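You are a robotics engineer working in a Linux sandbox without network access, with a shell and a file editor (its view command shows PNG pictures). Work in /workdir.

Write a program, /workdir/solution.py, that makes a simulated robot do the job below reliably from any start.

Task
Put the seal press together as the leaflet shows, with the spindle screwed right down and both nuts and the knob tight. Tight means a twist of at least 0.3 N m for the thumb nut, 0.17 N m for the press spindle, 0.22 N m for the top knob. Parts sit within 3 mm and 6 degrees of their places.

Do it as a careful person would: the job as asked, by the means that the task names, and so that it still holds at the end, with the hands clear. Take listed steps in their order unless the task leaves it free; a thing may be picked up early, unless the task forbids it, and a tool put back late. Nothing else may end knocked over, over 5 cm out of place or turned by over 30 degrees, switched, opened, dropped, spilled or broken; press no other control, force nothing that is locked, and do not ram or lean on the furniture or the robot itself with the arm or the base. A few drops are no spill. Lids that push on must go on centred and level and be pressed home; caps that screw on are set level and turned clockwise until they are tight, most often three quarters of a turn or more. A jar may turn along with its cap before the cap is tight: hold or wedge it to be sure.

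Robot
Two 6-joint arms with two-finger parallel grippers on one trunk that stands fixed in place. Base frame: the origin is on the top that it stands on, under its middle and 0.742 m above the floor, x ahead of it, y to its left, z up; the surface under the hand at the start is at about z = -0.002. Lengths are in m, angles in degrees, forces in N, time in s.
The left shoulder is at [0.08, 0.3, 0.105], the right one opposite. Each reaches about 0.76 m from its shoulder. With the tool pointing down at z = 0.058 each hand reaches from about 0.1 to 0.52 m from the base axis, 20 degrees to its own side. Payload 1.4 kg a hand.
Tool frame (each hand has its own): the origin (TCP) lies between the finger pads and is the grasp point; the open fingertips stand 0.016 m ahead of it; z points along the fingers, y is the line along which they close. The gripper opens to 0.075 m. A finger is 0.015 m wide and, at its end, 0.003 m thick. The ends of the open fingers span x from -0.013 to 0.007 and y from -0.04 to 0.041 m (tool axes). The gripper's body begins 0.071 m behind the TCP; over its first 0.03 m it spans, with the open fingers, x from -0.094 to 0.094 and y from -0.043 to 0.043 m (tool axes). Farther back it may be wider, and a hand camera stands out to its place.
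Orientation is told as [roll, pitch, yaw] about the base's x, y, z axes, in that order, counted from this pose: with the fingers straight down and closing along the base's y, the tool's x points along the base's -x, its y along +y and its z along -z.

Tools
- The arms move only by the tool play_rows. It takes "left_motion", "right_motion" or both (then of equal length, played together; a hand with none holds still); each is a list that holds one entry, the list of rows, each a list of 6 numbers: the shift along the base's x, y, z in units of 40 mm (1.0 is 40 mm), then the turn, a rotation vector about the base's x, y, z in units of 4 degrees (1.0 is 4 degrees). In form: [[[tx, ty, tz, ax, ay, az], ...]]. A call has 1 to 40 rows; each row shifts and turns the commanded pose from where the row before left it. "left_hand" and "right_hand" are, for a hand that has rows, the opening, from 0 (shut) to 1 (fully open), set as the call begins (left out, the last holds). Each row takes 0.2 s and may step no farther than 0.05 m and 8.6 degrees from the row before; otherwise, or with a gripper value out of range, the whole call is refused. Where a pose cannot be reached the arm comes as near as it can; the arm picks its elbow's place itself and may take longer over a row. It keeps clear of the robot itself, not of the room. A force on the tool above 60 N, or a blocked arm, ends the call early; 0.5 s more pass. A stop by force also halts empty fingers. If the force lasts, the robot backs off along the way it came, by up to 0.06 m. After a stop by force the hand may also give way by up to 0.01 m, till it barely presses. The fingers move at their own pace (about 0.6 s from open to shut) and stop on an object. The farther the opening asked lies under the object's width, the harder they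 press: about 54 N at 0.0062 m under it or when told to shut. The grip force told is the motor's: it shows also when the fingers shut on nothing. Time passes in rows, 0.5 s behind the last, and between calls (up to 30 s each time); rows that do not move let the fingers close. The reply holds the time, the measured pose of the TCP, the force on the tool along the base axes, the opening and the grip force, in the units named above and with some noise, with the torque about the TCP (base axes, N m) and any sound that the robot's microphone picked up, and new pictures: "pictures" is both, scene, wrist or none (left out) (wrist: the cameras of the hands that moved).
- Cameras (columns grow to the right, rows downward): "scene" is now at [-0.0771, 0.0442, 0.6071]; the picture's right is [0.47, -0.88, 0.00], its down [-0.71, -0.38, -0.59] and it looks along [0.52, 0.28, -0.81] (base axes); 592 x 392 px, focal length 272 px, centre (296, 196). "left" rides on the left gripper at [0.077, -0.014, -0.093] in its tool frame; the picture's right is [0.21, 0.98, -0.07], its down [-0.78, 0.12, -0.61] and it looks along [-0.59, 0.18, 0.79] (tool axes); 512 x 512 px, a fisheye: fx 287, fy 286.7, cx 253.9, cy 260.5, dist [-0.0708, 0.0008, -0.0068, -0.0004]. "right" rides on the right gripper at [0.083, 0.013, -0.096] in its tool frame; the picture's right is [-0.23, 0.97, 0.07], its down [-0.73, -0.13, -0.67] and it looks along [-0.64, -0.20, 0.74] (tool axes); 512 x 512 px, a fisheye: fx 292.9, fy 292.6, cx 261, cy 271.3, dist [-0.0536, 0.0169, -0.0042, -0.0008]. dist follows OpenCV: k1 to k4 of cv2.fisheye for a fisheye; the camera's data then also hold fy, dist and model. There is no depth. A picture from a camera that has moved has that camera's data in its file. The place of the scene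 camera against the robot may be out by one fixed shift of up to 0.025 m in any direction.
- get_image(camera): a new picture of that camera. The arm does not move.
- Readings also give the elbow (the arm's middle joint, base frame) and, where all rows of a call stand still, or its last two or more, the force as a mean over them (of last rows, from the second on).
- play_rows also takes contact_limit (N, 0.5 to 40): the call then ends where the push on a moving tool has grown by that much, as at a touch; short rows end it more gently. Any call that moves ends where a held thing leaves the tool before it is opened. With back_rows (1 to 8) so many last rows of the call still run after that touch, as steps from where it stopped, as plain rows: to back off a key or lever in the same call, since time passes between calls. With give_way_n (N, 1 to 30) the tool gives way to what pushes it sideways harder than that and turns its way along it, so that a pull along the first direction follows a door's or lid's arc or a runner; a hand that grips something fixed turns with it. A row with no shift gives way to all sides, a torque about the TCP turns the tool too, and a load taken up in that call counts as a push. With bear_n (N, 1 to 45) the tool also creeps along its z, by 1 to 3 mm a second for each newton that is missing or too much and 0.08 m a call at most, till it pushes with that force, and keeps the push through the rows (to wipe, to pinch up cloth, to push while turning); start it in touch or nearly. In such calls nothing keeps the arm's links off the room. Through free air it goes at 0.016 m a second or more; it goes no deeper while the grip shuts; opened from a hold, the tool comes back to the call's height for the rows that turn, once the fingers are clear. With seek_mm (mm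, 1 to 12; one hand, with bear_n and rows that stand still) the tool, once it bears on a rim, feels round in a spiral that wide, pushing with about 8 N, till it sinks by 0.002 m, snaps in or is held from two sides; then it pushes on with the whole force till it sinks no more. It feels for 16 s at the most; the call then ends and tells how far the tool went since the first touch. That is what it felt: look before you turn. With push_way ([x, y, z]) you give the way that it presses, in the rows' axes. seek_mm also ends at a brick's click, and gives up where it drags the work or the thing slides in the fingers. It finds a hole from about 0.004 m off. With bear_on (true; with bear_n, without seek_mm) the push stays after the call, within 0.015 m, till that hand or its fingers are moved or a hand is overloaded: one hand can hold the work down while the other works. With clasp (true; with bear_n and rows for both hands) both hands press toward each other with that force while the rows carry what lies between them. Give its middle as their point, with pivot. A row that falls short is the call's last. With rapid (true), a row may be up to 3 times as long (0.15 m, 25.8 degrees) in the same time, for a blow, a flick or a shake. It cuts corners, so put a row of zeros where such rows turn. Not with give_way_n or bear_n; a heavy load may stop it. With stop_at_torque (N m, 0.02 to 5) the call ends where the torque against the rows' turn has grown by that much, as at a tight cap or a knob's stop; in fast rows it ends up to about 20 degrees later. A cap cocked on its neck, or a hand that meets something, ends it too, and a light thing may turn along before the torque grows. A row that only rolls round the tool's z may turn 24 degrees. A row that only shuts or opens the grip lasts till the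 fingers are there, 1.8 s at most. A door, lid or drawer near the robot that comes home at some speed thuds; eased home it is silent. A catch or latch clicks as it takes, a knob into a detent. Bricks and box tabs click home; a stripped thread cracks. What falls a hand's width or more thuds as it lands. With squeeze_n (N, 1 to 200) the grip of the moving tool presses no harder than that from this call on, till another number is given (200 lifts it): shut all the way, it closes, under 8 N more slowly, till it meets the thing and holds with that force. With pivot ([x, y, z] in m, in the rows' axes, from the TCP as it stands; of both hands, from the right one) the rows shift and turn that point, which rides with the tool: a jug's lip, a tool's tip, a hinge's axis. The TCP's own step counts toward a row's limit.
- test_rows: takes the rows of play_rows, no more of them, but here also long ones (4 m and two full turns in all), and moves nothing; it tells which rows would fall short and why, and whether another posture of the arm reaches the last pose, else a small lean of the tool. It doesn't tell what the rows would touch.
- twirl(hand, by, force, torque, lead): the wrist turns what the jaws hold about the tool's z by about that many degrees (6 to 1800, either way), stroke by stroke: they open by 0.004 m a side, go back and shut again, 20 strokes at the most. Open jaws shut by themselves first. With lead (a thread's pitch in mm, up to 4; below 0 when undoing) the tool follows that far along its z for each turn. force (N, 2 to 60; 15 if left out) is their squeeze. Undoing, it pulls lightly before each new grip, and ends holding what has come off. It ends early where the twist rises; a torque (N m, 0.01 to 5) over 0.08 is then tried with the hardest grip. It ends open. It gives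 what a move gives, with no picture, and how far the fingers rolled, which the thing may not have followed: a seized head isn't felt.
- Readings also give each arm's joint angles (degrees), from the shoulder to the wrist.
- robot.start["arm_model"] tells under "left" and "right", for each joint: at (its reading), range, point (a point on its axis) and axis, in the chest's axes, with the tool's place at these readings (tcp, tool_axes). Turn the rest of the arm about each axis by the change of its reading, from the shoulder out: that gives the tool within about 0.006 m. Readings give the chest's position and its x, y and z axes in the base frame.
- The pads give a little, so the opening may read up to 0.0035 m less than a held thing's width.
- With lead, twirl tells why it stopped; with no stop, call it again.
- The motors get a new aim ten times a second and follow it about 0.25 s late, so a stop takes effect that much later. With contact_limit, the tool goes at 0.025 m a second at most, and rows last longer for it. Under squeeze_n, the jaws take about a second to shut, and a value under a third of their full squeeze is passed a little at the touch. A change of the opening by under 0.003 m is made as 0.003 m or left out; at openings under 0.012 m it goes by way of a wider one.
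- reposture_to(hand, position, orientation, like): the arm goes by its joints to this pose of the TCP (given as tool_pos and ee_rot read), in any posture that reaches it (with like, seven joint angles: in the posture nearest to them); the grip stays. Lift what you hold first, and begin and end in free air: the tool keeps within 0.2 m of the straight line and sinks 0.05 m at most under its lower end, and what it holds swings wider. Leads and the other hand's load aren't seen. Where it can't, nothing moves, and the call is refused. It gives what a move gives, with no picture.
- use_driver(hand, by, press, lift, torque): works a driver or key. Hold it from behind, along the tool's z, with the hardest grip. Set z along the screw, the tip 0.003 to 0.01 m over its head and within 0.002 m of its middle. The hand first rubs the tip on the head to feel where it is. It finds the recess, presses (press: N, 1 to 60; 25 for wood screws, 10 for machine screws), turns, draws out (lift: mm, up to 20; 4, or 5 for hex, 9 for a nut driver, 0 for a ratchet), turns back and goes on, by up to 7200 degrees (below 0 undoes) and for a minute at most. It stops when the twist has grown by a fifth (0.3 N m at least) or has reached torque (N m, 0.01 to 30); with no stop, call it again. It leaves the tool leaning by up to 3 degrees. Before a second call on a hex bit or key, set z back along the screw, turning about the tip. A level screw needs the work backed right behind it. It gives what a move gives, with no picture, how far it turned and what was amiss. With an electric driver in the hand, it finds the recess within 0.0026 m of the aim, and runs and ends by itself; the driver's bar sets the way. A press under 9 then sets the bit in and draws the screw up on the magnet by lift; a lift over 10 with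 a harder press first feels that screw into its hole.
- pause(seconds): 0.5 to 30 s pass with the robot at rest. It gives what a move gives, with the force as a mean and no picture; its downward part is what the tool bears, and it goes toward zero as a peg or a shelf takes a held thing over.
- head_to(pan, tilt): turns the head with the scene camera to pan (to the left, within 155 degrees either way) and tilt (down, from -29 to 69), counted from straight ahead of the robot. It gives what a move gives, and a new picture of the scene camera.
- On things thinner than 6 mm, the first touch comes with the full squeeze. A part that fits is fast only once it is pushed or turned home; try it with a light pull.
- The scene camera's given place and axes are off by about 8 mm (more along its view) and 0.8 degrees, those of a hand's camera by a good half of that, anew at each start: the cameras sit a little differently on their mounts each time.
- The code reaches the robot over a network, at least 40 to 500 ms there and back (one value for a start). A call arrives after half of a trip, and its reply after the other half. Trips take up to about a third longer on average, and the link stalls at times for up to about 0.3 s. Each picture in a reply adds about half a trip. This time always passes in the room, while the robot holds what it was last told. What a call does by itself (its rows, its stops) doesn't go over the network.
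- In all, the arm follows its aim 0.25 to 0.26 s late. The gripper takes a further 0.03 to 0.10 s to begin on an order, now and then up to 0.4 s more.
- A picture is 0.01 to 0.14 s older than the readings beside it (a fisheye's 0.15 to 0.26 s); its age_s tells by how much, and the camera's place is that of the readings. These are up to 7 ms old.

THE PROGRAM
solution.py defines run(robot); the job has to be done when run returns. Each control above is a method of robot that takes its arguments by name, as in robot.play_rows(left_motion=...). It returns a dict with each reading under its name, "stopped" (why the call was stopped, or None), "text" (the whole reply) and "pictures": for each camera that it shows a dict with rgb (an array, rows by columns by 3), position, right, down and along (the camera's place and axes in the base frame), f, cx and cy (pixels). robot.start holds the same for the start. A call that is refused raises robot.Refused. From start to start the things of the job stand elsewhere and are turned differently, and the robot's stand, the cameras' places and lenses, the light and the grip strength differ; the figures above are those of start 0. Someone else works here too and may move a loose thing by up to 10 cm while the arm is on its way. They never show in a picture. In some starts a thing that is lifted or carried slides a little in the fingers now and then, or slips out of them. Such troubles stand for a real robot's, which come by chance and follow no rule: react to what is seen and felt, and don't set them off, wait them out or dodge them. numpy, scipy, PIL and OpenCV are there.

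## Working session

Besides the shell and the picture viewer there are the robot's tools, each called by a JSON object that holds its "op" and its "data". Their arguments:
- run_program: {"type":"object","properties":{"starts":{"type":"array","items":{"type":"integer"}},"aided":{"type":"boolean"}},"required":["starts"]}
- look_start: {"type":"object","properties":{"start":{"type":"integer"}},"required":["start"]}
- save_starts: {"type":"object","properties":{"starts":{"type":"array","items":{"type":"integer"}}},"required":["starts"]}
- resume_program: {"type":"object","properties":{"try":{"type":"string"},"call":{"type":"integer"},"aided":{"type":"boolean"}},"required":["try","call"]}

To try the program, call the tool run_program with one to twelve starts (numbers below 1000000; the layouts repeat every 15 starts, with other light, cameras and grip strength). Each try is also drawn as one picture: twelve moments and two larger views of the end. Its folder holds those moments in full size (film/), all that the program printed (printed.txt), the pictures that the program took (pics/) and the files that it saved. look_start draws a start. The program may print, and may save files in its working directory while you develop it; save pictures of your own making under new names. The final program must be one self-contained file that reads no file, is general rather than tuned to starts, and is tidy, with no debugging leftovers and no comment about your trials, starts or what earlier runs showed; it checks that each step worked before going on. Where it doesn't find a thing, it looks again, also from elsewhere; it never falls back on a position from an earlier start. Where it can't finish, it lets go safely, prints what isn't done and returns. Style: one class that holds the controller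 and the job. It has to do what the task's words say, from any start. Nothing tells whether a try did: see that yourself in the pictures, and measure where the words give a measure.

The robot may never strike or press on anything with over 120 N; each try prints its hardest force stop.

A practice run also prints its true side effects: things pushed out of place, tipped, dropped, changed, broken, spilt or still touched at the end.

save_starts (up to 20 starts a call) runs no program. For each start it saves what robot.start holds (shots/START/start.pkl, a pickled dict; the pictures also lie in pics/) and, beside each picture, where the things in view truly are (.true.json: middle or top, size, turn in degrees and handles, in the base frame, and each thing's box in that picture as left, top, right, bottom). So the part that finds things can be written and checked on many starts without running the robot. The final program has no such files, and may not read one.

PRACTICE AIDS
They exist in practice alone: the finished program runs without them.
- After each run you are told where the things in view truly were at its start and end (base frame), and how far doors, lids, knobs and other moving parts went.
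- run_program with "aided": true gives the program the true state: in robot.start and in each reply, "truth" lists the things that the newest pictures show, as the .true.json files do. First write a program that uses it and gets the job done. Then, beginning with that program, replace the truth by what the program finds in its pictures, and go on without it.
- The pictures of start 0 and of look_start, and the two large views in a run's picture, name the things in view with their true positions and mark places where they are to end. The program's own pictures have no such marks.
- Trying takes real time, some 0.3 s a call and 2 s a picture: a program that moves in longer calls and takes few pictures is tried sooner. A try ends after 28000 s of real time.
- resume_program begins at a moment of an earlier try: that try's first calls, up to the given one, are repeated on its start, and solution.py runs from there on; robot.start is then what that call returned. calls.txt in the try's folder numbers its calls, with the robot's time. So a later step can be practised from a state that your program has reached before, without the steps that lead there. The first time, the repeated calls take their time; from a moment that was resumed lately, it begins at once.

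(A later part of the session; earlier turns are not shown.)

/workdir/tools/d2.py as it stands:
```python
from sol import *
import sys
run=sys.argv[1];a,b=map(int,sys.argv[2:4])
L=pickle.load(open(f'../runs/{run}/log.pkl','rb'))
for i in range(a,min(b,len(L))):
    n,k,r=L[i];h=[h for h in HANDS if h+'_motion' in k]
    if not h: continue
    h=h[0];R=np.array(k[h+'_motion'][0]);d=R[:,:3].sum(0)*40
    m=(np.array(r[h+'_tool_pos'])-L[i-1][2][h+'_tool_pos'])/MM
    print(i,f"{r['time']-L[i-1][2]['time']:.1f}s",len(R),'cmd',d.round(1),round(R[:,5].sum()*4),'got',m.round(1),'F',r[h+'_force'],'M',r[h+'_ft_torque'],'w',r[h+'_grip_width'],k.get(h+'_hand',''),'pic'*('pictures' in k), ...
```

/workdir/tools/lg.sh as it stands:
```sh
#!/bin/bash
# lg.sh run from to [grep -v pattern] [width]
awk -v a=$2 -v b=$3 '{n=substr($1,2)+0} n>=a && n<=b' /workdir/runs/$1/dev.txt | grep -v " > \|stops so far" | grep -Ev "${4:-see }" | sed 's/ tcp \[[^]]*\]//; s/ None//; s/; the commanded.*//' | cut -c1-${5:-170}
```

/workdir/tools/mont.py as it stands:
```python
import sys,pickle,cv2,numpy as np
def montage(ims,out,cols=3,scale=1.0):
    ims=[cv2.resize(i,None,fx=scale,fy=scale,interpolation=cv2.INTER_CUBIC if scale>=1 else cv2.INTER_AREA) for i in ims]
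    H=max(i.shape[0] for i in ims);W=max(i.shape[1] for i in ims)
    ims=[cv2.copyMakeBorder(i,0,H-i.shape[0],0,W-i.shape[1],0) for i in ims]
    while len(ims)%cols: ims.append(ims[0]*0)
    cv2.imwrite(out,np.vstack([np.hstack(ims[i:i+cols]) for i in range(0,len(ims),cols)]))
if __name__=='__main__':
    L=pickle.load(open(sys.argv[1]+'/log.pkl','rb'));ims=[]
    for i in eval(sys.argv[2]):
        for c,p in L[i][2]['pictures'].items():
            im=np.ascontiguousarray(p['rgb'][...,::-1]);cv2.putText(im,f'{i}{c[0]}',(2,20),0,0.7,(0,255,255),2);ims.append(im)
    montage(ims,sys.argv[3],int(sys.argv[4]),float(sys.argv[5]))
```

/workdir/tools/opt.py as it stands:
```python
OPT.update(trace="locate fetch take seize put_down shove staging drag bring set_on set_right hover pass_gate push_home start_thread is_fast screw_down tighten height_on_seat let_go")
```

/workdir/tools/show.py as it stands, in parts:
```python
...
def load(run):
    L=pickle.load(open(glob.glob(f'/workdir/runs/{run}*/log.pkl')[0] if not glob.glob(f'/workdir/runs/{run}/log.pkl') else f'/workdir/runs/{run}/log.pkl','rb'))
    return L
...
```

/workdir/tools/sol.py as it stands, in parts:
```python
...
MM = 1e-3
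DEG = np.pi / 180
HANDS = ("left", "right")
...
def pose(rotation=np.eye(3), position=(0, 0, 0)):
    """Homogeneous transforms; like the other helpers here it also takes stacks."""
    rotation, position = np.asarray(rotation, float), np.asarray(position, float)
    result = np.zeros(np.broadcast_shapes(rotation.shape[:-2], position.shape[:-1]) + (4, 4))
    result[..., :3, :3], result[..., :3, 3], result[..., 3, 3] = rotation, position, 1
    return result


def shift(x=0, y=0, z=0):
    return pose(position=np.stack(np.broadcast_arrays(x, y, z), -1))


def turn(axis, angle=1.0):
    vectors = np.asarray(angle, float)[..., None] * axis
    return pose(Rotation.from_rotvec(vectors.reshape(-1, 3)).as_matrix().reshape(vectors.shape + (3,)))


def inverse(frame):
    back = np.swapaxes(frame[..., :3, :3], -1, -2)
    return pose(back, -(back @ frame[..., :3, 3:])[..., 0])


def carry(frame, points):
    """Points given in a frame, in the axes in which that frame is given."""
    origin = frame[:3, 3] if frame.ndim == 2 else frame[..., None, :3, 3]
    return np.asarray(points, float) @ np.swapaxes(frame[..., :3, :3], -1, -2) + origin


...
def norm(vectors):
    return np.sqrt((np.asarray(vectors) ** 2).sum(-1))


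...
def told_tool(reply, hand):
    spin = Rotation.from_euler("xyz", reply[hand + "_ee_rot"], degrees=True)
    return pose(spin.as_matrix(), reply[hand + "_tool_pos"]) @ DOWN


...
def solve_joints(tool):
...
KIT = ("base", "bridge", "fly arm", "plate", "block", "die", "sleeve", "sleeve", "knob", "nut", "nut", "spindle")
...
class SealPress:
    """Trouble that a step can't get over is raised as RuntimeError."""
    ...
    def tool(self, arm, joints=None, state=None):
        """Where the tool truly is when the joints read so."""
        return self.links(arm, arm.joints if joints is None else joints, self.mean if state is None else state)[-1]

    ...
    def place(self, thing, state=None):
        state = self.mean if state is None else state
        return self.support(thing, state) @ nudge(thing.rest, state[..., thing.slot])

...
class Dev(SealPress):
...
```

```bash
cd /workdir/tools && cat > arr.py <<'E'
from sol import *
import sys
run=sys.argv[1]
L=pickle.load(open(f'../runs/{run}/log.pkl','rb'))
j=SealPress.__new__(SealPress)
for i in map(int,sys.argv[2:]):
    n,k,r=L[i];h=[h for h in HANDS if h+'_motion' in k][0]
    foot=np.array(L[0][2]["chest position"]) + [*L[0][2]["arm_model"][h]["point"][0][:2], 0]
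    R=np.array(k[h+'_motion'][0]);T=told_tool(L[i-1][2],h)
    print(i,'from',(solve_joints(shift(*-foot)@T)/DEG).round(1))
    for row in R:
        T=pose(turn(row[3:]*4*DEG)[:3,:3]@T[:3,:3],T[:3,3]+row[:3]*.04)
        print('   ',(solve_joints(shift(*-foot)@T)/DEG).round(1),T[:3,3])
    print('got',(solve_joints(shift(*-foot)@told_tool(r,h))/DEG).round(1),r[h+'_joint angles'],r[h+'_tool_pos'])
    print([l for l in r['text'].split('\n') if l.split(':')[0] not in L[0][2]['text']])
E
python3 arr.py 019_start41 485; python3 arr.py 019_start33 519;python3 arr.py 019_start48 603
```

```text
485 from [-33.7  38.5  81.1  79.   26.2  47.3]
    [-33.7  36.3  79.8  79.2  26.2  47.3] [ 0.4  -0.4   0.07]
    [-33.7  32.   77.5  79.4  26.2  47.3] [ 0.41 -0.41  0.1 ]
    [-33.7  27.   74.7  79.7  26.2  47.3] [ 0.41 -0.41  0.14]
    [-33.7  22.   72.   80.1  26.2  47.3] [ 0.42 -0.41  0.18]
    [-30.6  18.7  73.2  77.3  24.6  45.6] [ 0.42 -0.4   0.19]
    [-26.6  16.   75.7  74.7  22.4  43.1] [ 0.42 -0.38  0.19]
    [-22.5  13.3  78.2  72.1  20.1  40.6] [ 0.42 -0.36  0.19]
    [-18.4  10.5  80.8  69.4  17.8  38. ] [ 0.42 -0.34  0.2 ]
    [-14.2   7.7  83.4  66.7  15.4  35.4] [ 0.42 -0.32  0.2 ]
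    [-10.    4.8  86.1  64.   13.   32.8] [ 0.42 -0.3   0.2 ]
    [-5.6  1.9 88.8 61.1 10.6 30.1] [ 0.41 -0.28  0.2 ]
    [-1.2 -1.  91.6 58.3  8.2 27.4] [ 0.41 -0.26  0.2 ]
    [ 3.3 -4.1 94.5 55.3  5.6 24.6] [ 0.4  -0.25  0.21]
    [ 7.9 -7.2 97.4 52.3  3.1 21.7] [ 0.4  -0.23  0.21]
    [ 12.6 -10.4 100.4  49.2   0.4  18.8] [ 0.39 -0.21  0.22]
    [ 17.4 -13.7 103.5  46.1  -2.3  15.8] [ 0.38 -0.19  0.22]
    [ 22.4 -17.1 106.8  42.8  -5.1  12.7] [ 0.37 -0.18  0.22]
    [ 27.6 -20.6 110.1  39.3  -8.    9.5] [ 0.36 -0.16  0.23]
    [ 33.  -24.3 113.6  35.8 -11.    6.1] [ 0.35 -0.15  0.24]
    [ 36.4 -27.  120.1  29.7 -12.9   4.1] [ 0.34 -0.14  0.22]
    [ 36.4 -28.  129.4  21.3 -12.9   4.1] [ 0.34 -0.14  0.18]
    [ 36.4 -28.5 134.3  16.9 -12.9   4.1] [ 0.34 -0.14  0.16]
got [ 37.9 -26.9 131.3  24.5 -13.7   6.1] [38.0, -26.9, 0.0, 131.4, 24.4, 103.8, 6.2] [0.3255, -0.1372, 0.155]
["right joints allow a turn about the tool's z of: [110.0, -130.0]"]
519 from [ 42.2  24.4  66.9  86.8  -0.7 -27.3]
    [ 42.2  24.5  66.5  83.3  -0.8 -27.3] [ 0.34 -0.07  0.16]
    [ 41.8  23.4  66.6  79.6  -1.  -25.1] [ 0.35 -0.07  0.16]
    [ 41.2  19.4  70.5  78.7  -1.9 -19.6] [ 0.34 -0.08  0.17]
    [ 40.7  15.4  74.2  77.8  -1.9 -14.1] [ 0.33 -0.09  0.18]
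    [40.2 12.  77.5 77.  -2.  -9.5] [ 0.32 -0.09  0.18]
    [40.  10.2 79.2 76.6 -2.  -7. ] [ 0.32 -0.1   0.18]
got [40.  10.6 78.9 77.5 -1.3 -9.1] [40.0, 10.6, 0.0, 79.0, 77.4, 91.3, -9.1] [0.3159, -0.0996, 0.1828]
["right joints allow a turn about the tool's z of: [130.0, -110.0]"]
603 from [ 40.4  11.1  78.   84.9  10.9 -76.7]
    [ 39.9   9.9  78.7  83.8   9.6 -72.4] [ 0.32 -0.1   0.19]
    [ 39.6   8.6  79.4  83.6   9.1 -66.5] [ 0.32 -0.11  0.19]
    [ 39.3   7.2  80.3  83.4   8.5 -59.5] [ 0.31 -0.11  0.19]
    [ 39.    5.8  81.1  83.2   7.8 -52.6] [ 0.3  -0.12  0.2 ]
    [ 38.7   4.3  82.   83.    7.2 -45.7] [ 0.3  -0.12  0.2 ]
    [ 38.3   2.9  82.8  82.8   6.6 -38.8] [ 0.29 -0.13  0.2 ]
    [ 38.    1.4  83.7  82.6   6.1 -31.9] [ 0.28 -0.13  0.21]
    [ 37.7   0.   84.5  82.4   5.5 -25. ] [ 0.28 -0.13  0.21]
    [ 37.3  -1.4  85.3  82.2   4.9 -18.1] [ 0.27 -0.14  0.21]
    [ 37.   -2.9  86.2  82.    4.4 -11.2] [ 0.27 -0.14  0.21]
    [36.6 -4.3 87.1 81.8  3.8 -4.4] [ 0.26 -0.14  0.22]
    [36.2 -5.7 87.9 81.5  3.3  2.5] [ 0.26 -0.14  0.22]
    [35.9 -7.2 88.8 81.3  2.8  9.3] [ 0.25 -0.14  0.22]
    [35.5 -8.6 89.7 81.1  2.3 16.2] [ 0.25 -0.14  0.22]
    [ 35.1 -10.1  90.5  80.9   1.8  23. ] [ 0.25 -0.14  0.22]
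    [ 34.7 -11.5  91.4  80.6   1.4  29.8] [ 0.24 -0.14  0.23]
    [ 34.3 -13.   92.3  80.4   0.9  36.6] [ 0.24 -0.14  0.23]
    [ 34.2 -15.1 100.8  76.3   0.8  38.5] [ 0.24 -0.14  0.2 ]
    [ 34.2 -17.1 110.1  71.8   0.7  38.5] [ 0.23 -0.15  0.16]
    [ 34.2 -18.1 114.8  69.5   0.7  38.5] [ 0.22 -0.16  0.15]
got [ 31.  -21.4 121.5  65.4   5.8  35. ] [30.9, -21.4, 0.0, 121.6, 65.4, 84.1, 35.0] [0.2095, -0.1613, 0.1283]
["right joints allow a turn about the tool's z of: [80.0, -170.0]"]
```

```bash
cd /workdir/tools && python3 d2.py 019_start48 586 604 | cut -c1-190; ./lg.sh 019_start48 575 604 "FOUND|see (base|die|sleeve|nut|plate|bridge)" 190
```

```text
586 4.7s 20 cmd [-8.6  1.9  0.4] -134 got [-5.5  2.5  1.5] F [0.0, -0.1, 10.4] M [-0.34, 0.55, 0.08] w 0.0288   yaw -27.2 [-61.0]
587 1.1s 2 cmd [-0.1  0.   4.5] 0 got [-0.2  0.   1.1] F [-1.9, -3.4, -4.6] M [0.09, -0.06, 0.07] w 0.0288   yaw -28.8 [-63.0]
588 0.9s 1 cmd [-0.1  0.   1.5] 0 got [-0.1 -0.1  0.1] F [-2.3, -3.4, -5.9] M [0.0, -0.08, 0.05] w 0.0288   yaw -28.9 [-63.0]
589 0.9s 1 cmd [-0.1  0.   1.5] 0 got [0.  0.2 0.4] F [-2.4, -3.2, -10.7] M [0.06, -0.21, 0.02] w 0.0288   yaw -29.2 [-63.0]
590 1.2s 2 cmd [ 1.7  1.9 -2.3] 0 got [ 0.  -0.2 -0.2] F [2.7, 4.9, 1.9] M [-0.41, 0.27, -0.02] w 0.0288   yaw -29.1 [-63.0]
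591 1.1s 1 cmd [0. 0. 0.] 0 got [ 0.1  0.  -0.1] F [-0.2, 1.1, -0.2] M [-0.04, 0.02, 0.05] w 0.0408 0.544  yaw -29.2 [-63.0]
592 1.7s 5 cmd [12.4 12.  30.3] 0 got [12.7 14.8 30.8] F [-2.2, -3.9, -3.0] M [0.03, -0.02, 0.04] w 0.0408   yaw -31.7 []
593 3.5s 13 cmd [ -6.6 -12.9  10.6] 74 got [ -7.5 -17.4   9.5] F [1.7, 2.1, 2.4] M [-0.07, 0.03, -0.06] w 0.0746 1.0  yaw 41.5 []
594 0.9s 1 cmd [0. 0. 0.] 0 got [ 0.4  0.3 -0.3] F [1.1, 2.7, 2.7] M [-0.05, 0.05, -0.05] w 0.0746  pic yaw 42.0 []
595 2.9s 9 cmd [ 0.3  0.8 -0.5] 47 got [1.8 5.6 0.8] F [-2.7, -3.3, -3.8] M [0.04, -0.02, 0.01] w 0.0746 1.0  yaw 93.1 []
596 0.9s 1 cmd [0. 0. 0.] 0 got [-0.5 -1.  -0.1] F [-2.5, -2.6, -3.9] M [0.11, 0.04, 0.0] w 0.0746  pic yaw 93.6 []
597 4.1s 15 cmd [-8.3 -3.6  0.8] -98 got [-6.7 -7.5 -0.7] F [2.9, 2.1, 1.8] M [-0.05, -0.06, 0.02] w 0.0746 1.0  yaw -7.7 []
598 0.9s 1 cmd [0. 0. 0.] 0 got [-0.6  0.7  0.4] F [3.2, 1.5, 2.0] M [-0.08, -0.07, 0.04] w 0.0746  pic yaw -8.4 []
599 5.1s 19 cmd [38.3 22.2 -1.5] 117 got [41.2 25.5 -0.9] F [3.7, 2.8, 2.4] M [0.03, -0.05, -0.07] w 0.0418 0.5593184182228558  yaw 113.5 []
600 2.4s 9 cmd [-31.8 -19.6 -48.1] -1 got [-19.2 -11.4 -28.2] F [2.4, 1.2, 44.2] M [-0.14, 0.68, 0.04] w 0.041   yaw 114.1 [-62.0]
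601 1.4s 2 cmd [-2.9  0.9 -1.9] 6 got [-0.1  1.2 -0.4] F [-0.4, 1.0, 44.5] M [-0.26, 0.6, -0.07] w 0.041   yaw 118.7 [-58.0]
602 2.5s 1 cmd [0. 0. 0.] 0 got [-14.3  -6.9  -2.2] F [-3.4, -0.6, 43.3] M [0.05, -0.11, -0.01] w 0.0 0.0  yaw 118.0 [-58.0]
603 4.8s 20 cmd [-100.   -62.3  -37.3] -119 got [-109.1  -67.1  -54.3] F [1.8, 0.2, 1.0] M [-0.03, 0.06, 0.06] w 0.0749 1.0  yaw -4.3 []
[575 1042s]   see knob held OK sc 0.64 sh 0.67 len 153 d 0.13 chi 1 [-0.9 0.8 -0.3 0.2 -0.3 -0.] err [-2.4 -0.5 2.2] true [0.097 0.012 0.046] yaw 138.0 tilt 0
[575 1042s]  < take w 28.6 F [-1.1 0.3 -2.9] M [0.07 -0.02 -0.04] part [125.7 196.2 34.4] tilt [-0.5 -0.2] yaw -97.8 [0.097 0.012 0.046] yaw 138.0 tilt 0
[575 1042s] < fetch w 28.6 F [-1.1 0.3 -2.9] M [0.07 -0.02 -0.04] part [125.7 196.2 34.4] tilt [-0.5 -0.2] yaw -97.8 [0.097 0.012 0.046] yaw 138.0 tilt 0
[577 1047s]  see knob held OK sc 0.93 sh 0.60 len 105 d 0.13 chi 1 [0.4 -0.5 0.8 0.1 0.1 -0.] err [-1.1 -0.9 0.6] true [0.311 -0.097 0.171] yaw 71.0 tilt 0
[577 1047s]  see fly arm OK sc 0.85 sh 0.94 len 637 d 0.14 chi 13 [-0.2 -1. 1.4 0. 0.1 0.] err [-1.4 -0.5 0.4] true [0.31 -0.097 0.143] yaw -115.0 tilt 0
[577 1047s]  see spindle OK sc 0.68 sh 1.00 len 136 d 0.18 chi 1 [0.7 -0. -0.3 -0.1 -0.1 -0.] err [-0.5 -1. 0.7] true [0.31 -0.096 0.112] yaw 155.0 tilt 0
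[577 1047s] < bring [0.9 -0.5 140.6] w 28.6 F [-2.2 -1.2 -1.2] M [0.02 0.04 0.04] part [0.3 -0.9 154.2] tilt [-0.1 0.2] yaw -164.6 [0.311 -0.097 0.171] yaw 71.0 tilt 0
[579 1049s]    see knob held OK sc 0.88 sh 0.60 len 101 d 0.12 chi 1 [1.7 -0.4 0.8 -0.2 0.3 0.] err [-1.3 -0.5 1.1] true [0.31 -0.096 0.164] yaw 71.0 tilt 0
[579 1049s]    see fly arm OK sc 0.82 sh 0.92 len 641 d 0.14 chi 8 [0.1 -0.6 0.6 -0.4 0.1 0.1] err [-1.4 -0.6 0.7] true [0.31 -0.097 0.143] yaw -115.0 tilt 0
[579 1049s]    see spindle OK sc 0.65 sh 1.00 len 117 d 0.17 chi 1 [-0.1 -0.4 0.1 -0. -0.1 -0.] err [-0.5 -1. 0.7] true [0.31 -0.096 0.112] yaw 155.0 tilt 0
[581 1052s]    see knob held OK sc 0.80 sh 0.61 len 100 d 0.13 chi 0 [0.8 -0.3 0.2 -0.3 -0. 0.1] err [-1.4 -0.7 1.] true [0.311 -0.097 0.164] yaw 71.0 tilt 2
[581 1052s]    see fly arm OK sc 0.84 sh 0.94 len 642 d 0.14 chi 6 [-0.4 -0.7 0.7 -0.3 0.1 0.1] err [-1.5 -0.8 1.] true [0.31 -0.097 0.143] yaw -115.0 tilt 0
[581 1052s]    see spindle OK sc 0.62 sh 1.00 len 112 d 0.17 chi 2 [0.4 -0.3 0.6 -0.1 -0. -0.] err [-0.5 -1. 0.8] true [0.31 -0.096 0.112] yaw 155.0 tilt 0
[581 1052s]   < hover w 28.3 F [4.1 1.9 2.9] M [0.08 0.04 0.04] part [0.4 -0.7 147.7] tilt [0. 0.4] yaw -164.9 [0.311 -0.097 0.164] yaw 71.0 tilt 2
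[590 1065s]   < is_fast True w 28.8 F [2.7 4.9 1.9] M [-0.41 0.27 -0.02] part [-0.2 -1.4 144.6] tilt [0.3 0.1] yaw 59.9 [0.31 -0.096 0.16] yaw -63.0 tilt 0
[590 1065s]  < start_thread w 28.8 F [2.7 4.9 1.9] M [-0.41 0.27 -0.02] part [-0.2 -1.4 144.6] tilt [0.3 0.1] yaw 59.9 [0.31 -0.096 0.16] yaw -63.0 tilt 0
[592 1068s]  < let_go w 40.8 F [-2.2 -3.9 -3.0] M [0.03 -0.02 0.04]
[592 1068s] < set_on w 40.8 F [-2.2 -3.9 -3.0] M [0.03 -0.02 0.04] [0.31 -0.096 0.16] yaw -63.0 tilt 0
[594 1072s]  see knob OK sc 0.96 sh 1.00 len 97 d 0.15 chi 12 [0.4 0.4 7.7 0.2 -0.5 0.4] err [0.3 -0.6 -0.4] true [0.31 -0.096 0.16] yaw -63.0 tilt 0
[596 1076s]  see knob OK sc 0.95 sh 1.00 len 106 d 0.16 chi 13 [-0.4 0.8 8.6 -0. 0.4 -0.1] err [-0. -0.4 -0.6] true [0.31 -0.096 0.16] yaw -63.0 tilt 0
[598 1081s]  see knob OK sc 0.99 sh 1.00 len 92 d 0.17 chi 11 [0. 0.3 7.5 -0.4 -0.2 -0.6] err [0.7 -1.6 -1.2] true [0.31 -0.096 0.16] yaw -63.0 tilt 0
[598 1081s] < height_on_seat 0.0062 w 74.6 F [3.2 1.5 2.0] M [-0.08 -0.07 0.04] [0.31 -0.096 0.16] yaw -63.0 tilt 0
[602 1092s] !!! TROUBLE the knob is not on its thread @ step>screw_down
[602 1092s] === MARK recovered cpu 72 wall 1276
[602 1092s] < height_on_seat w 0.0 F [-3.4 -0.6 43.3] M [0.05 -0.11 -0.01] [0.311 -0.096 0.16] yaw -58.0 tilt 0
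[603 1097s] !!! TROUBLE the right arm did not arrive (None) @ step>fetch>locate>view>travel
[603 1097s] === MARK recovered cpu 73 wall 1281
[603 1097s] < height_on_seat w 74.9 F [1.8 0.2 1.0] M [-0.03 0.06 0.06] [0.31 -0.096 0.16] yaw -77.0 tilt 0
```

```bash
cd /workdir/tools && python3 arr.py 019_start48 599 600 601 | tail -32; cat > t1.py <<'E'
from sol import *
j=Dev.__new__(Dev);j.__dict__.update(pickle.load(open(glob.glob('/workdir/runs/019_start48/mark_0602*')[0],'rb'))[1])
L=pickle.load(open(f'../runs/019_start48/log.pkl','rb'))
arm=j.worker
for i in (599,600,601,602):
    q=solve_joints(shift(*-arm.foot) @ told_tool(L[i][2], arm.hand))
    T=j.tool(arm,q)
    print(i,q/DEG,'knob in tool',carry(inverse(T),[.31,-.096,.16])/MM, T[:3,1],T[:3,2])
    fa=j.kit[KIT.index('fly arm')]
    print([carry(inverse(T)@j.place(fa),[s*.082*j.size,0,.012])/MM for s in (-1,1)])
E
python3 t1.py
```

```text
    [35.1 11.8 69.9 80.8  5.  -4.4] [ 0.33 -0.1   0.22]
    [ 35.4  12.3  69.2  80.6   5.6 -11.3] [ 0.33 -0.1   0.22]
    [ 35.8  12.8  68.4  80.4   6.3 -18.2] [ 0.34 -0.09  0.22]
    [ 36.1  13.3  67.6  80.2   7.  -25.1] [ 0.34 -0.09  0.22]
    [ 36.4  13.8  66.8  80.1   7.6 -32. ] [ 0.35 -0.09  0.22]
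    [ 36.8  14.3  66.   79.9   8.3 -38.9] [ 0.36 -0.08  0.22]
    [ 37.1  14.9  65.2  79.8   8.9 -45.8] [ 0.36 -0.08  0.22]
    [ 37.5  15.4  64.4  79.6   9.5 -52.6] [ 0.37 -0.07  0.22]
    [ 37.8  16.   63.5  79.5  10.2 -59.5] [ 0.37 -0.07  0.23]
    [ 38.2  16.5  62.7  79.4  10.8 -66.4] [ 0.38 -0.06  0.23]
    [ 38.5  17.1  61.8  79.3  11.4 -73.3] [ 0.38 -0.05  0.23]
    [ 38.6  15.8  64.6  84.1  11.5 -73.9] [ 0.36 -0.07  0.22]
    [ 38.5  15.4  66.1  86.4  11.4 -73.9] [ 0.35 -0.08  0.21]
got [ 39.   16.5  64.5  86.6  10.7 -72.3] [38.9, 16.4, 0.0, 64.7, 86.4, 79.3, -72.3] [0.3522, -0.0771, 0.2134]
["right joints allow a turn about the tool's z of: [10.0, -40.0]"]
600 from [ 39.   16.5  64.5  86.6  10.7 -72.3]
    [ 39.   16.2  65.5  85.3  10.4 -71.8] [ 0.35 -0.08  0.21]
    [ 39.2  15.7  67.4  85.    9.7 -71. ] [ 0.35 -0.08  0.21]
    [ 39.4  15.1  69.4  84.7   9.6 -71. ] [ 0.35 -0.08  0.2 ]
    [ 39.5  14.6  71.5  84.4   9.6 -70.9] [ 0.34 -0.09  0.19]
    [ 39.7  14.1  73.5  84.    9.5 -70.8] [ 0.34 -0.09  0.19]
    [ 39.9  13.7  75.5  83.7   9.5 -70.7] [ 0.33 -0.09  0.18]
    [ 40.1  13.3  77.4  83.4   9.5 -70.6] [ 0.33 -0.09  0.17]
    [ 40.3  13.   79.   83.1   9.4 -70.5] [ 0.32 -0.1   0.17]
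    [ 40.4  12.8  79.9  82.9   9.4 -70.5] [ 0.32 -0.1   0.17]
got [ 40.3  10.3  78.8  79.8   9.1 -72.1] [40.2, 10.4, 0.0, 78.8, 79.8, 80.9, -72.1] [0.333, -0.0885, 0.1852]
["right joints allow a turn about the tool's z of: [200.0, -40.0]"]
601 from [ 40.3  10.3  78.8  79.8   9.1 -72.1]
    [ 40.1  11.   78.3  81.5  10.6 -75.8] [ 0.33 -0.09  0.18]
    [ 39.9  11.1  78.2  82.   11.1 -78.5] [ 0.33 -0.09  0.18]
got [ 40.3  11.1  77.9  81.4   9.7 -76.8] [40.3, 11.1, 0.0, 77.9, 81.4, 80.3, -76.8] [0.3329, -0.0873, 0.1848]
["right joints allow a turn about the tool's z of: [210.0, -40.0]"]
599 [ 38.95  16.52  64.45  86.58  10.72 -72.3 ] knob in tool [18.06 46.48 44.47] [-0.94 -0.31 -0.15] [ 0.05  0.3  -0.95]
[array([ 81.54, 108.05,  35.9 ]), array([-33.56,  -5.8 ,  85.66])]
600 [ 40.28  10.34  78.85  79.78   9.08 -72.11] knob in tool [ 5.87 20.45 22.61] [-0.93 -0.33 -0.13] [ 0.04  0.26 -0.96]
[array([68.66, 83.06, 17.13]), array([-46.24, -33.29,  61.22])]
601 [ 40.31  11.11  77.9   81.4    9.68 -76.84] knob in tool [ 5.12 20.64 22.46] [-0.91 -0.41 -0.13] [ 0.02  0.26 -0.97]
[array([62.79, 88.11, 18.6 ]), array([-42.5 , -38.03,  59.67])]
602 [ 40.39  11.12  78.    84.92  10.86 -76.69] knob in tool [ 4.71  3.24 22.58] [-0.91 -0.41 -0.06] [-0.04  0.23 -0.97]
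[array([63.28, 70.06, 22.96]), array([-43.63, -57.08,  56.03])]
```

```bash
cd /workdir/tools && cat > t1.py <<'E'
from sol import *
for f in sorted(glob.glob('../runs/01[89]_*/log.pkl')):
    L=pickle.load(open(f,'rb'))
    F=[];big=[]
    for i,(n,k,r) in enumerate(L):
        h=[h for h in HANDS if h+'_motion' in k]
        if not h: continue
        h=h[0]
        if 'pictures' in k: F.append(norm(r[h+'_force']))
        if norm(r[h+'_force'])>22: big.append((i,int(norm(r[h+'_force']))))
    print(f[8:20],len(F),np.percentile(F,[50,90,99,100]).round(1),len(big),big[:9])
E
python3 t1.py
```

```text
018_start30/ 107 [ 3.3  5.8  8.1 11.2] 1 [(468, 42)]
018_start31/ 127 [3.8 7.1 9.4 9.9] 0 []
018_start32/ 139 [2.9 5.1 8.6 8.7] 0 []
018_start33/ 105 [ 2.9  6.   8.8 11.8] 2 [(399, 52), (400, 41)]
018_start35/ 71 [4.  7.1 9.5 9.9] 0 []
018_start36/ 109 [2.6 4.7 8.7 9.2] 0 []
018_start37/ 30 [3.  4.9 7.3 7.4] 0 []
018_start38/ 117 [ 3.5  7.6  9.7 10. ] 0 []
018_start39/ 156 [ 2.6  5.3 11.5 23.3] 6 [(427, 23), (428, 23), (430, 55), (1009, 31), (1010, 29), (1011, 28)]
018_start40/ 110 [ 3.4  6.5 18.  22.4] 4 [(572, 22), (573, 22), (575, 40), (576, 36)]
018_start41/ 78 [ 4.   6.5 10.8 11. ] 0 []
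018_start42/ 285 [3.5 5.1 7.3 8.2] 0 []
019_start33/ 113 [3.2 5.8 8.  8.7] 0 []
019_start35/ 142 [ 3.2  6.   9.4 10.1] 0 []
019_start37/ 117 [ 3.2  6.2 14.8 16. ] 1 [(625, 22)]
019_start41/ 150 [ 3.7  6.2  9.6 12.1] 0 []
019_start42/ 233 [3.6 6.6 8.4 9.1] 0 []
019_start43/ 282 [3.7 6.9 8.2 8.8] 0 []
019_start44/ 117 [ 3.4  6.  10.5 27.7] 2 [(243, 27), (244, 27)]
019_start45/ 225 [ 3.9  7.3 51.7 59.4] 145 [(197, 29), (198, 27), (199, 38), (200, 45), (201, 48), (202, 57), (203, 48), (204, 42), (205, 48)]
019_start46/ 148 [ 4.4  7.4  9.8 10.3] 0 []
019_start47/ 113 [2.7 5.8 8.5 8.9] 0 []
019_start48/ 143 [3.2 6.6 8.7 8.9] 6 [(600, 44), (601, 44), (602, 43), (648, 46), (649, 41), (650, 43)]
019_start50/ 113 [3.5 6.5 9.2 9.4] 0 []
```

```bash
cd /workdir/tools && python3 d2.py 019_start45 188 208 | cut -c1-150; ./lg.sh 019_start45 184 204 "FOUND|see (die|sleeve|nut|bridge|knob|fly|spin|block)" 200
```

```text
188 1.8s 4 cmd [-0.4 -1.1 -0. ] 0 got [ 0.7 -1.3 -0.2] F [-1.6, 0.2, -1.5] M [0.08, 0.0, 0.04] w 0.0386   yaw 45.3 []
189 1.6s 4 cmd [-1.1  0.4  0.1] 0 got [-1.4  0.5  0. ] F [0.6, 0.5, -1.7] M [0.14, 0.04, 0.02] w 0.0386   yaw 45.3 []
190 0.9s 1 cmd [-0.   0.  -1.6] 0 got [-0.4 -0.6 -2.3] F [1.5, -0.8, -1.9] M [0.04, 0.01, 0.02] w 0.0386   yaw 45.2 []
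191 1.0s 1 cmd [-0.   0.  -1.8] 0 got [-0.1 -0.2 -1.4] F [1.2, 0.1, -1.7] M [0.07, 0.04, 0.02] w 0.0386   yaw 45.2 []
192 0.9s 1 cmd [-0.   0.  -1.9] 0 got [ 0.1 -0.1 -1.7] F [2.0, 0.4, -1.1] M [0.07, 0.0, 0.0] w 0.0386   yaw 45.2 []
193 0.9s 1 cmd [-0.   0.  -1.9] 0 got [ 0.2 -0.2 -2. ] F [1.4, 0.4, -2.3] M [0.09, 0.04, 0.03] w 0.0386   yaw 45.2 []
194 1.0s 1 cmd [-0.   0.  -1.8] 0 got [-0.3  0.  -1.4] F [1.6, -0.5, -2.5] M [0.07, 0.04, 0.01] w 0.0386   yaw 45.1 []
195 1.7s 5 cmd [  0.5   0.1 -14.1] 0 got [-1.9  1.  -6.5] F [-2.9, 2.9, 15.1] M [0.45, -0.59, 0.26] w 0.0386   yaw 46.3 []
196 0.9s 1 cmd [0. 0. 0.] 0 got [0. 0. 0.] F [-2.9, 2.5, 14.9] M [0.39, -0.49, 0.26] w 0.0386  pic yaw 46.3 []
197 1.8s 4 cmd [ 2.1 -0.3 -8.8] -1 got [-1.6  0.2 -3.5] F [3.8, 6.6, 28.1] M [-0.23, 0.1, 0.35] w 0.0386   yaw 46.1 []
198 1.0s 1 cmd [0. 0. 0.] 0 got [ 0.  -0.1 -0.4] F [1.9, 6.4, 27.0] M [-0.02, -0.14, 0.34] w 0.0386  pic yaw 46.0 []
199 1.8s 4 cmd [ 1.7 -0.3 -8. ] -1 got [-0.1  0.2 -2.2] F [-2.0, 9.4, 36.8] M [0.09, -0.49, 0.62] w 0.0386   yaw 45.9 []
200 1.5s 4 cmd [ 2.3 -0.3 -4.9] -1 got [ 0.  -0.1 -0.8] F [-3.2, 10.5, 43.9] M [0.06, -0.67, 0.73] w 0.0386   yaw 45.8 []
201 1.0s 1 cmd [-0.   0.  -1.8] 0 got [-0.1  0.  -0.1] F [2.3, 9.1, 47.1] M [0.1, -0.44, 0.67] w 0.0386   yaw 45.8 []
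202 1.1s 1 cmd [-0.   0.  -1.8] 0 got [-0.1  0.1 -0.3] F [7.7, 8.5, 55.9] M [0.01, -0.47, 0.71] w 0.0386   yaw 45.7 []
203 2.5s 9 cmd [1.6 1.2 3.1] 1 got [0.4 0.3 0.5] F [4.7, 6.0, 47.8] M [0.19, -0.57, 0.4] w 0.0386   yaw 45.7 []
204 1.2s 1 cmd [-2.8  0.8  3.1] 0 got [ 0.  -0.1  0.3] F [0.7, 7.7, 41.5] M [0.08, -0.35, 0.39] w 0.0386   yaw 45.7 []
205 0.9s 1 cmd [ 2.7 -0.7 -5.2] 0 got [ 0.1  0.1 -0.7] F [-2.9, 8.7, 47.2] M [0.27, -0.85, 0.53] w 0.0386   yaw 45.7 []
206 1.0s 1 cmd [-2.7  0.8  3.9] 0 got [-0.3 -0.1  0.5] F [7.3, 9.2, 46.9] M [-0.28, -0.04, 0.42] w 0.0386   yaw 45.6 []
207 1.7s 5 cmd [ 6.2  0.  -7. ] 0 got [ 1.   0.2 -1.3] F [-5.3, 7.4, 54.3] M [0.68, -1.27, 0.37] w 0.0386   yaw 45.2 []
[185 293s]    see plate held OK sc 0.73 sh 0.80 len 729 d 0.16 chi 0 [-0. 0.1 0.1 0.3 0.1 0.] err [1.4 0.5 -0.7] true [0.369 0.165 0.106] yaw 45.0 tilt 0
[185 293s]    see base OK sc 0.60 sh 0.91 len 561 d 0.24 chi 2 [-0.7 -0.5 0.6 0. 0.2 -0.3]
[187 295s]    see plate held OK sc 0.72 sh 0.80 len 729 d 0.16 chi 0 [0.1 0.2 -0.1 0.3 -0.1 -0.] err [0.7 0.8 -1.] true [0.37 0.165 0.107] yaw 44.0 tilt 1
[187 295s]    see base OK sc 0.59 sh 0.91 len 557 d 0.25 chi 2 [-0.7 -0.5 0.2 0.1 0.1 -0.1]
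[189 299s]   < hover w 38.6 F [0.6 0.5 -1.7] M [0.14 0.04 0.02] part [-0.3 0.4 99.2] tilt [0.1 -0.1] yaw -0.1 [0.369 0.164 0.107] yaw 44.0 tilt 0
[194 303s]  < pass_gate [0. 0. 38.8] w 38.6 F [1.6 -0.5 -2.5] M [0.07 0.04 0.01] part [-1.9 -0.2 89.9] tilt [0.1 -0.1] yaw -0.4 [0.369 0.163 0.098] yaw 44.0 tilt 0
[196 306s]    see plate held OK sc 0.72 sh 0.79 len 725 d 0.16 chi 0 [-0.1 -0.1 0.3 0.1 0.2 0.1] err [0.5 0.7 -2.] true [0.367 0.164 0.093] yaw 45.0 tilt 1
[196 306s]    see base OK sc 0.60 sh 0.90 len 586 d 0.23 chi 3 [-1.4 0. -1.1 0.2 0. -0.3]
[198 309s]    see plate held OK sc 0.72 sh 0.79 len 716 d 0.16 chi 0 [-0. 0. 0.1 0.1 0. 0.] err [-0.8 1.4 -5.6] true [0.367 0.164 0.093] yaw 45.0 tilt 1
[198 309s]    see base OK sc 0.57 sh 0.90 len 628 d 0.23 chi 32 [-2.2 2.8 -5.1 0.7 0.3 -0.3]
[200 312s]   < hover w 38.6 F [-3.2 10.5 43.9] M [0.06 -0.67 0.73] part [-2.2 2.3 78.2] tilt [0.6 -0.3] yaw 0.5 [0.367 0.164 0.093] yaw 45.0 tilt 1
```

```bash
cd /workdir/tools && python3 show.py 019_start45 "[187,196]" 1.5 - 2 0; ls ../runs/019_start45/film | head -20; ./lg.sh 019_start45 150 184 "FOUND|see " 200 | tail -22;  ./lg.sh 019_start45 340 400 "FOUND|see " 200 | head -30
```

```text
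00_0s.png
01_77s.png
02_125s.png
03_250s.png
04_483s.png
05_664s.png
06_915s.png
07_1114s.png
08_1452s.png
09_1776s.png
10_1878s.png
11_2037s.png
[150 238s]  < pass_gate [57.4 0. 20.4] w 22.2 F [0.7 -1.6 2.3] M [0.01 0.05 -0.04] part [63. 0.6 80.5] tilt [-0.1 0.] yaw 15.6 [0.412 0.206 0.087] yaw 166.0 tilt 0
[164 258s]  < push_home w 22.2 F [0.8 -0.8 12.0] M [-0.08 -0.09 0.01] part [62.5 1.2 22.2] tilt [0. -0.1] yaw 15.9 [0.412 0.206 0.034] yaw 167.0 tilt 0
[166 260s]  < let_go w 34.3 F [1.0 -0.9 -2.2] M [-0.04 -0.04 -0.03]
[166 260s] < set_on w 34.3 F [1.0 -0.9 -2.2] M [-0.04 -0.04 -0.03] [0.412 0.206 0.034] yaw 167.0 tilt 0
[168 263s] < height_on_seat 0.0003 w 74.5 F [4.8 -1.5 1.2] M [0.07 0.01 -0.03] [0.412 0.206 0.034] yaw 167.0 tilt 0
[168 263s] === MARK plate cpu 25 wall 305
[168 263s] k 0.9236 table [-0.89] base [370.59 165.47 -1.59] 44.26
[168 263s] left off [-0.24 -0.06 -0.74 -3.33 0.36 0.99] shift [-14.38 -0.11 2.07] give [0.03 0.11 0.25 1.38] play [-0.02 -0.02 0. 0.02 0.05 0. ] mount [-0.51 -2.76 -3.47 0.09 -0.11 0.01]
[168 263s] < height_on_seat w 74.5 F [4.8 -1.5 1.2] M [0.07 0.01 -0.03] [0.244 0.224 0.014] yaw 58.0 tilt 0
[170 267s]  < locate w 74.5 F [3.0 -0.6 1.3] M [-0.01 -0.05 0.03] [0.244 0.224 0.014] yaw 58.0 tilt 0
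[179 284s]   < seize w 38.6 F [4.3 0.7 2.1] M [0.03 0.11 -0.03] part [-51.8 141.1 -0.9] tilt [-0.2 -0.3] yaw 13.4 [0.244 0.224 0.014] yaw 58.0 tilt 0
[181 287s]  < take w 38.6 F [0.3 0.3 -5.7] M [-0.03 0.0 -0.02] part [-50.8 143.3 36.] tilt [-0.6 -0.8] yaw 13.3 [0.244 0.225 0.047] yaw 58.0 tilt 1
[181 287s] < fetch w 38.6 F [0.3 0.3 -5.7] M [-0.03 0.0 -0.02] part [-50.8 143.3 36.] tilt [-0.6 -0.8] yaw 13.3 [0.244 0.225 0.047] yaw 58.0 tilt 1
[183 290s] < bring [0. 0. 38.8] w 38.6 F [-5.1 0.6 -5.4] M [0.04 -0.04 -0.01] part [-1. 0.9 107.3] tilt [-0.2 -0.5] yaw -0.2 [0.368 0.164 0.114] yaw 44.0 tilt 0
[341 503s]   STOPPED play_rows stopped in row 2 (left hand): the force on the tool passed its limit at 62 N (the readings are from after the stop)
[347 509s] !!! TROUBLE the plate does not go on @ step>set_on>pass_gate
[350 516s]  < hover w 38.6 F [-1.0 -0.9 -2.4] M [-0.05 0.04 0.04] part [170.6 172.9 10.1] tilt [0. 0.1] yaw -14.8 [0.371 0.389 0.024] yaw 29.0 tilt 1
[358 525s]  < let_go w 50.7 F [-0.3 0.5 -1.8] M [0.01 -0.06 0.0]
[358 525s] < put_down w 50.7 F [-0.3 0.5 -1.8] M [0.01 -0.06 0.0]
[358 525s] === MARK recovered cpu 32 wall 630
[358 525s] < height_on_seat w 50.7 F [-0.3 0.5 -1.8] M [0.01 -0.06 0.0] [0.371 0.389 0.014] yaw 29.0 tilt 0
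[360 527s]  < locate w 74.5 F [1.4 0.5 -2.3] M [-0.04 -0.06 0.03] [0.371 0.389 0.014] yaw 29.0 tilt 0
[369 544s]   < seize w 38.6 F [-1.4 -0.5 1.2] M [-0.08 -0.04 -0.01] part [170. 172.7 -0.2] tilt [-0.3 -0.5] yaw -14.8 [0.371 0.389 0.014] yaw 29.0 tilt 0
[371 546s]  < take w 38.6 F [-0.6 0.0 -5.3] M [-0.06 -0.03 -0.02] part [171. 172.9 37.4] tilt [-0.9 -0.9] yaw -14.9 [0.373 0.389 0.048] yaw 30.0 tilt 1
[371 546s] < fetch w 38.6 F [-0.6 0.0 -5.3] M [-0.06 -0.03 -0.02] part [171. 172.9 37.4] tilt [-0.9 -0.9] yaw -14.9 [0.373 0.389 0.048] yaw 30.0 tilt 1
[373 550s] < bring [0. 0. 38.8] w 38.6 F [-5.4 0.5 -5.4] M [0.0 -0.01 -0.04] part [-0.3 0.4 104.8] tilt [0.3 -0.8] yaw -0.1 [0.37 0.165 0.11] yaw 44.0 tilt 1
[378 558s]   < hover w 38.6 F [1.8 0.4 -1.8] M [0.07 0.04 -0.05] part [-0.2 -0.1 99.] tilt [0.2 -0.] yaw -0.1 [0.371 0.166 0.105] yaw 44.0 tilt 0
[383 562s]  < pass_gate [0. 0. 38.8] w 38.6 F [0.9 0.5 -1.4] M [0.08 0.06 -0.03] part [-0.3 -0.9 88.3] tilt [0.2 0.2] yaw -0.1 [0.371 0.165 0.095] yaw 44.0 tilt 0
[387 568s]   < hover w 38.6 F [1.5 0.1 -1.7] M [0.1 0.06 -0.05] part [-0.4 -0.4 74.6] tilt [-0. 0.2] yaw 0.2 [0.371 0.165 0.082] yaw 44.0 tilt 0
[392 573s]  < pass_gate [0. 0. 38.8] w 38.6 F [0.1 1.2 -1.4] M [0.01 0.09 -0.02] part [-1.1 -0.7 65.6] tilt [0.2 0.3] yaw 0.2 [0.37 0.165 0.074] yaw 45.0 tilt 0
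[400 582s]  < push_home w 38.6 F [5.5 2.2 9.4] M [-0.1 0.38 -0.07] part [-1.6 -0.5 41.8] tilt [0.2 0.5] yaw 0.3 [0.37 0.165 0.053] yaw 45.0 tilt 0
```

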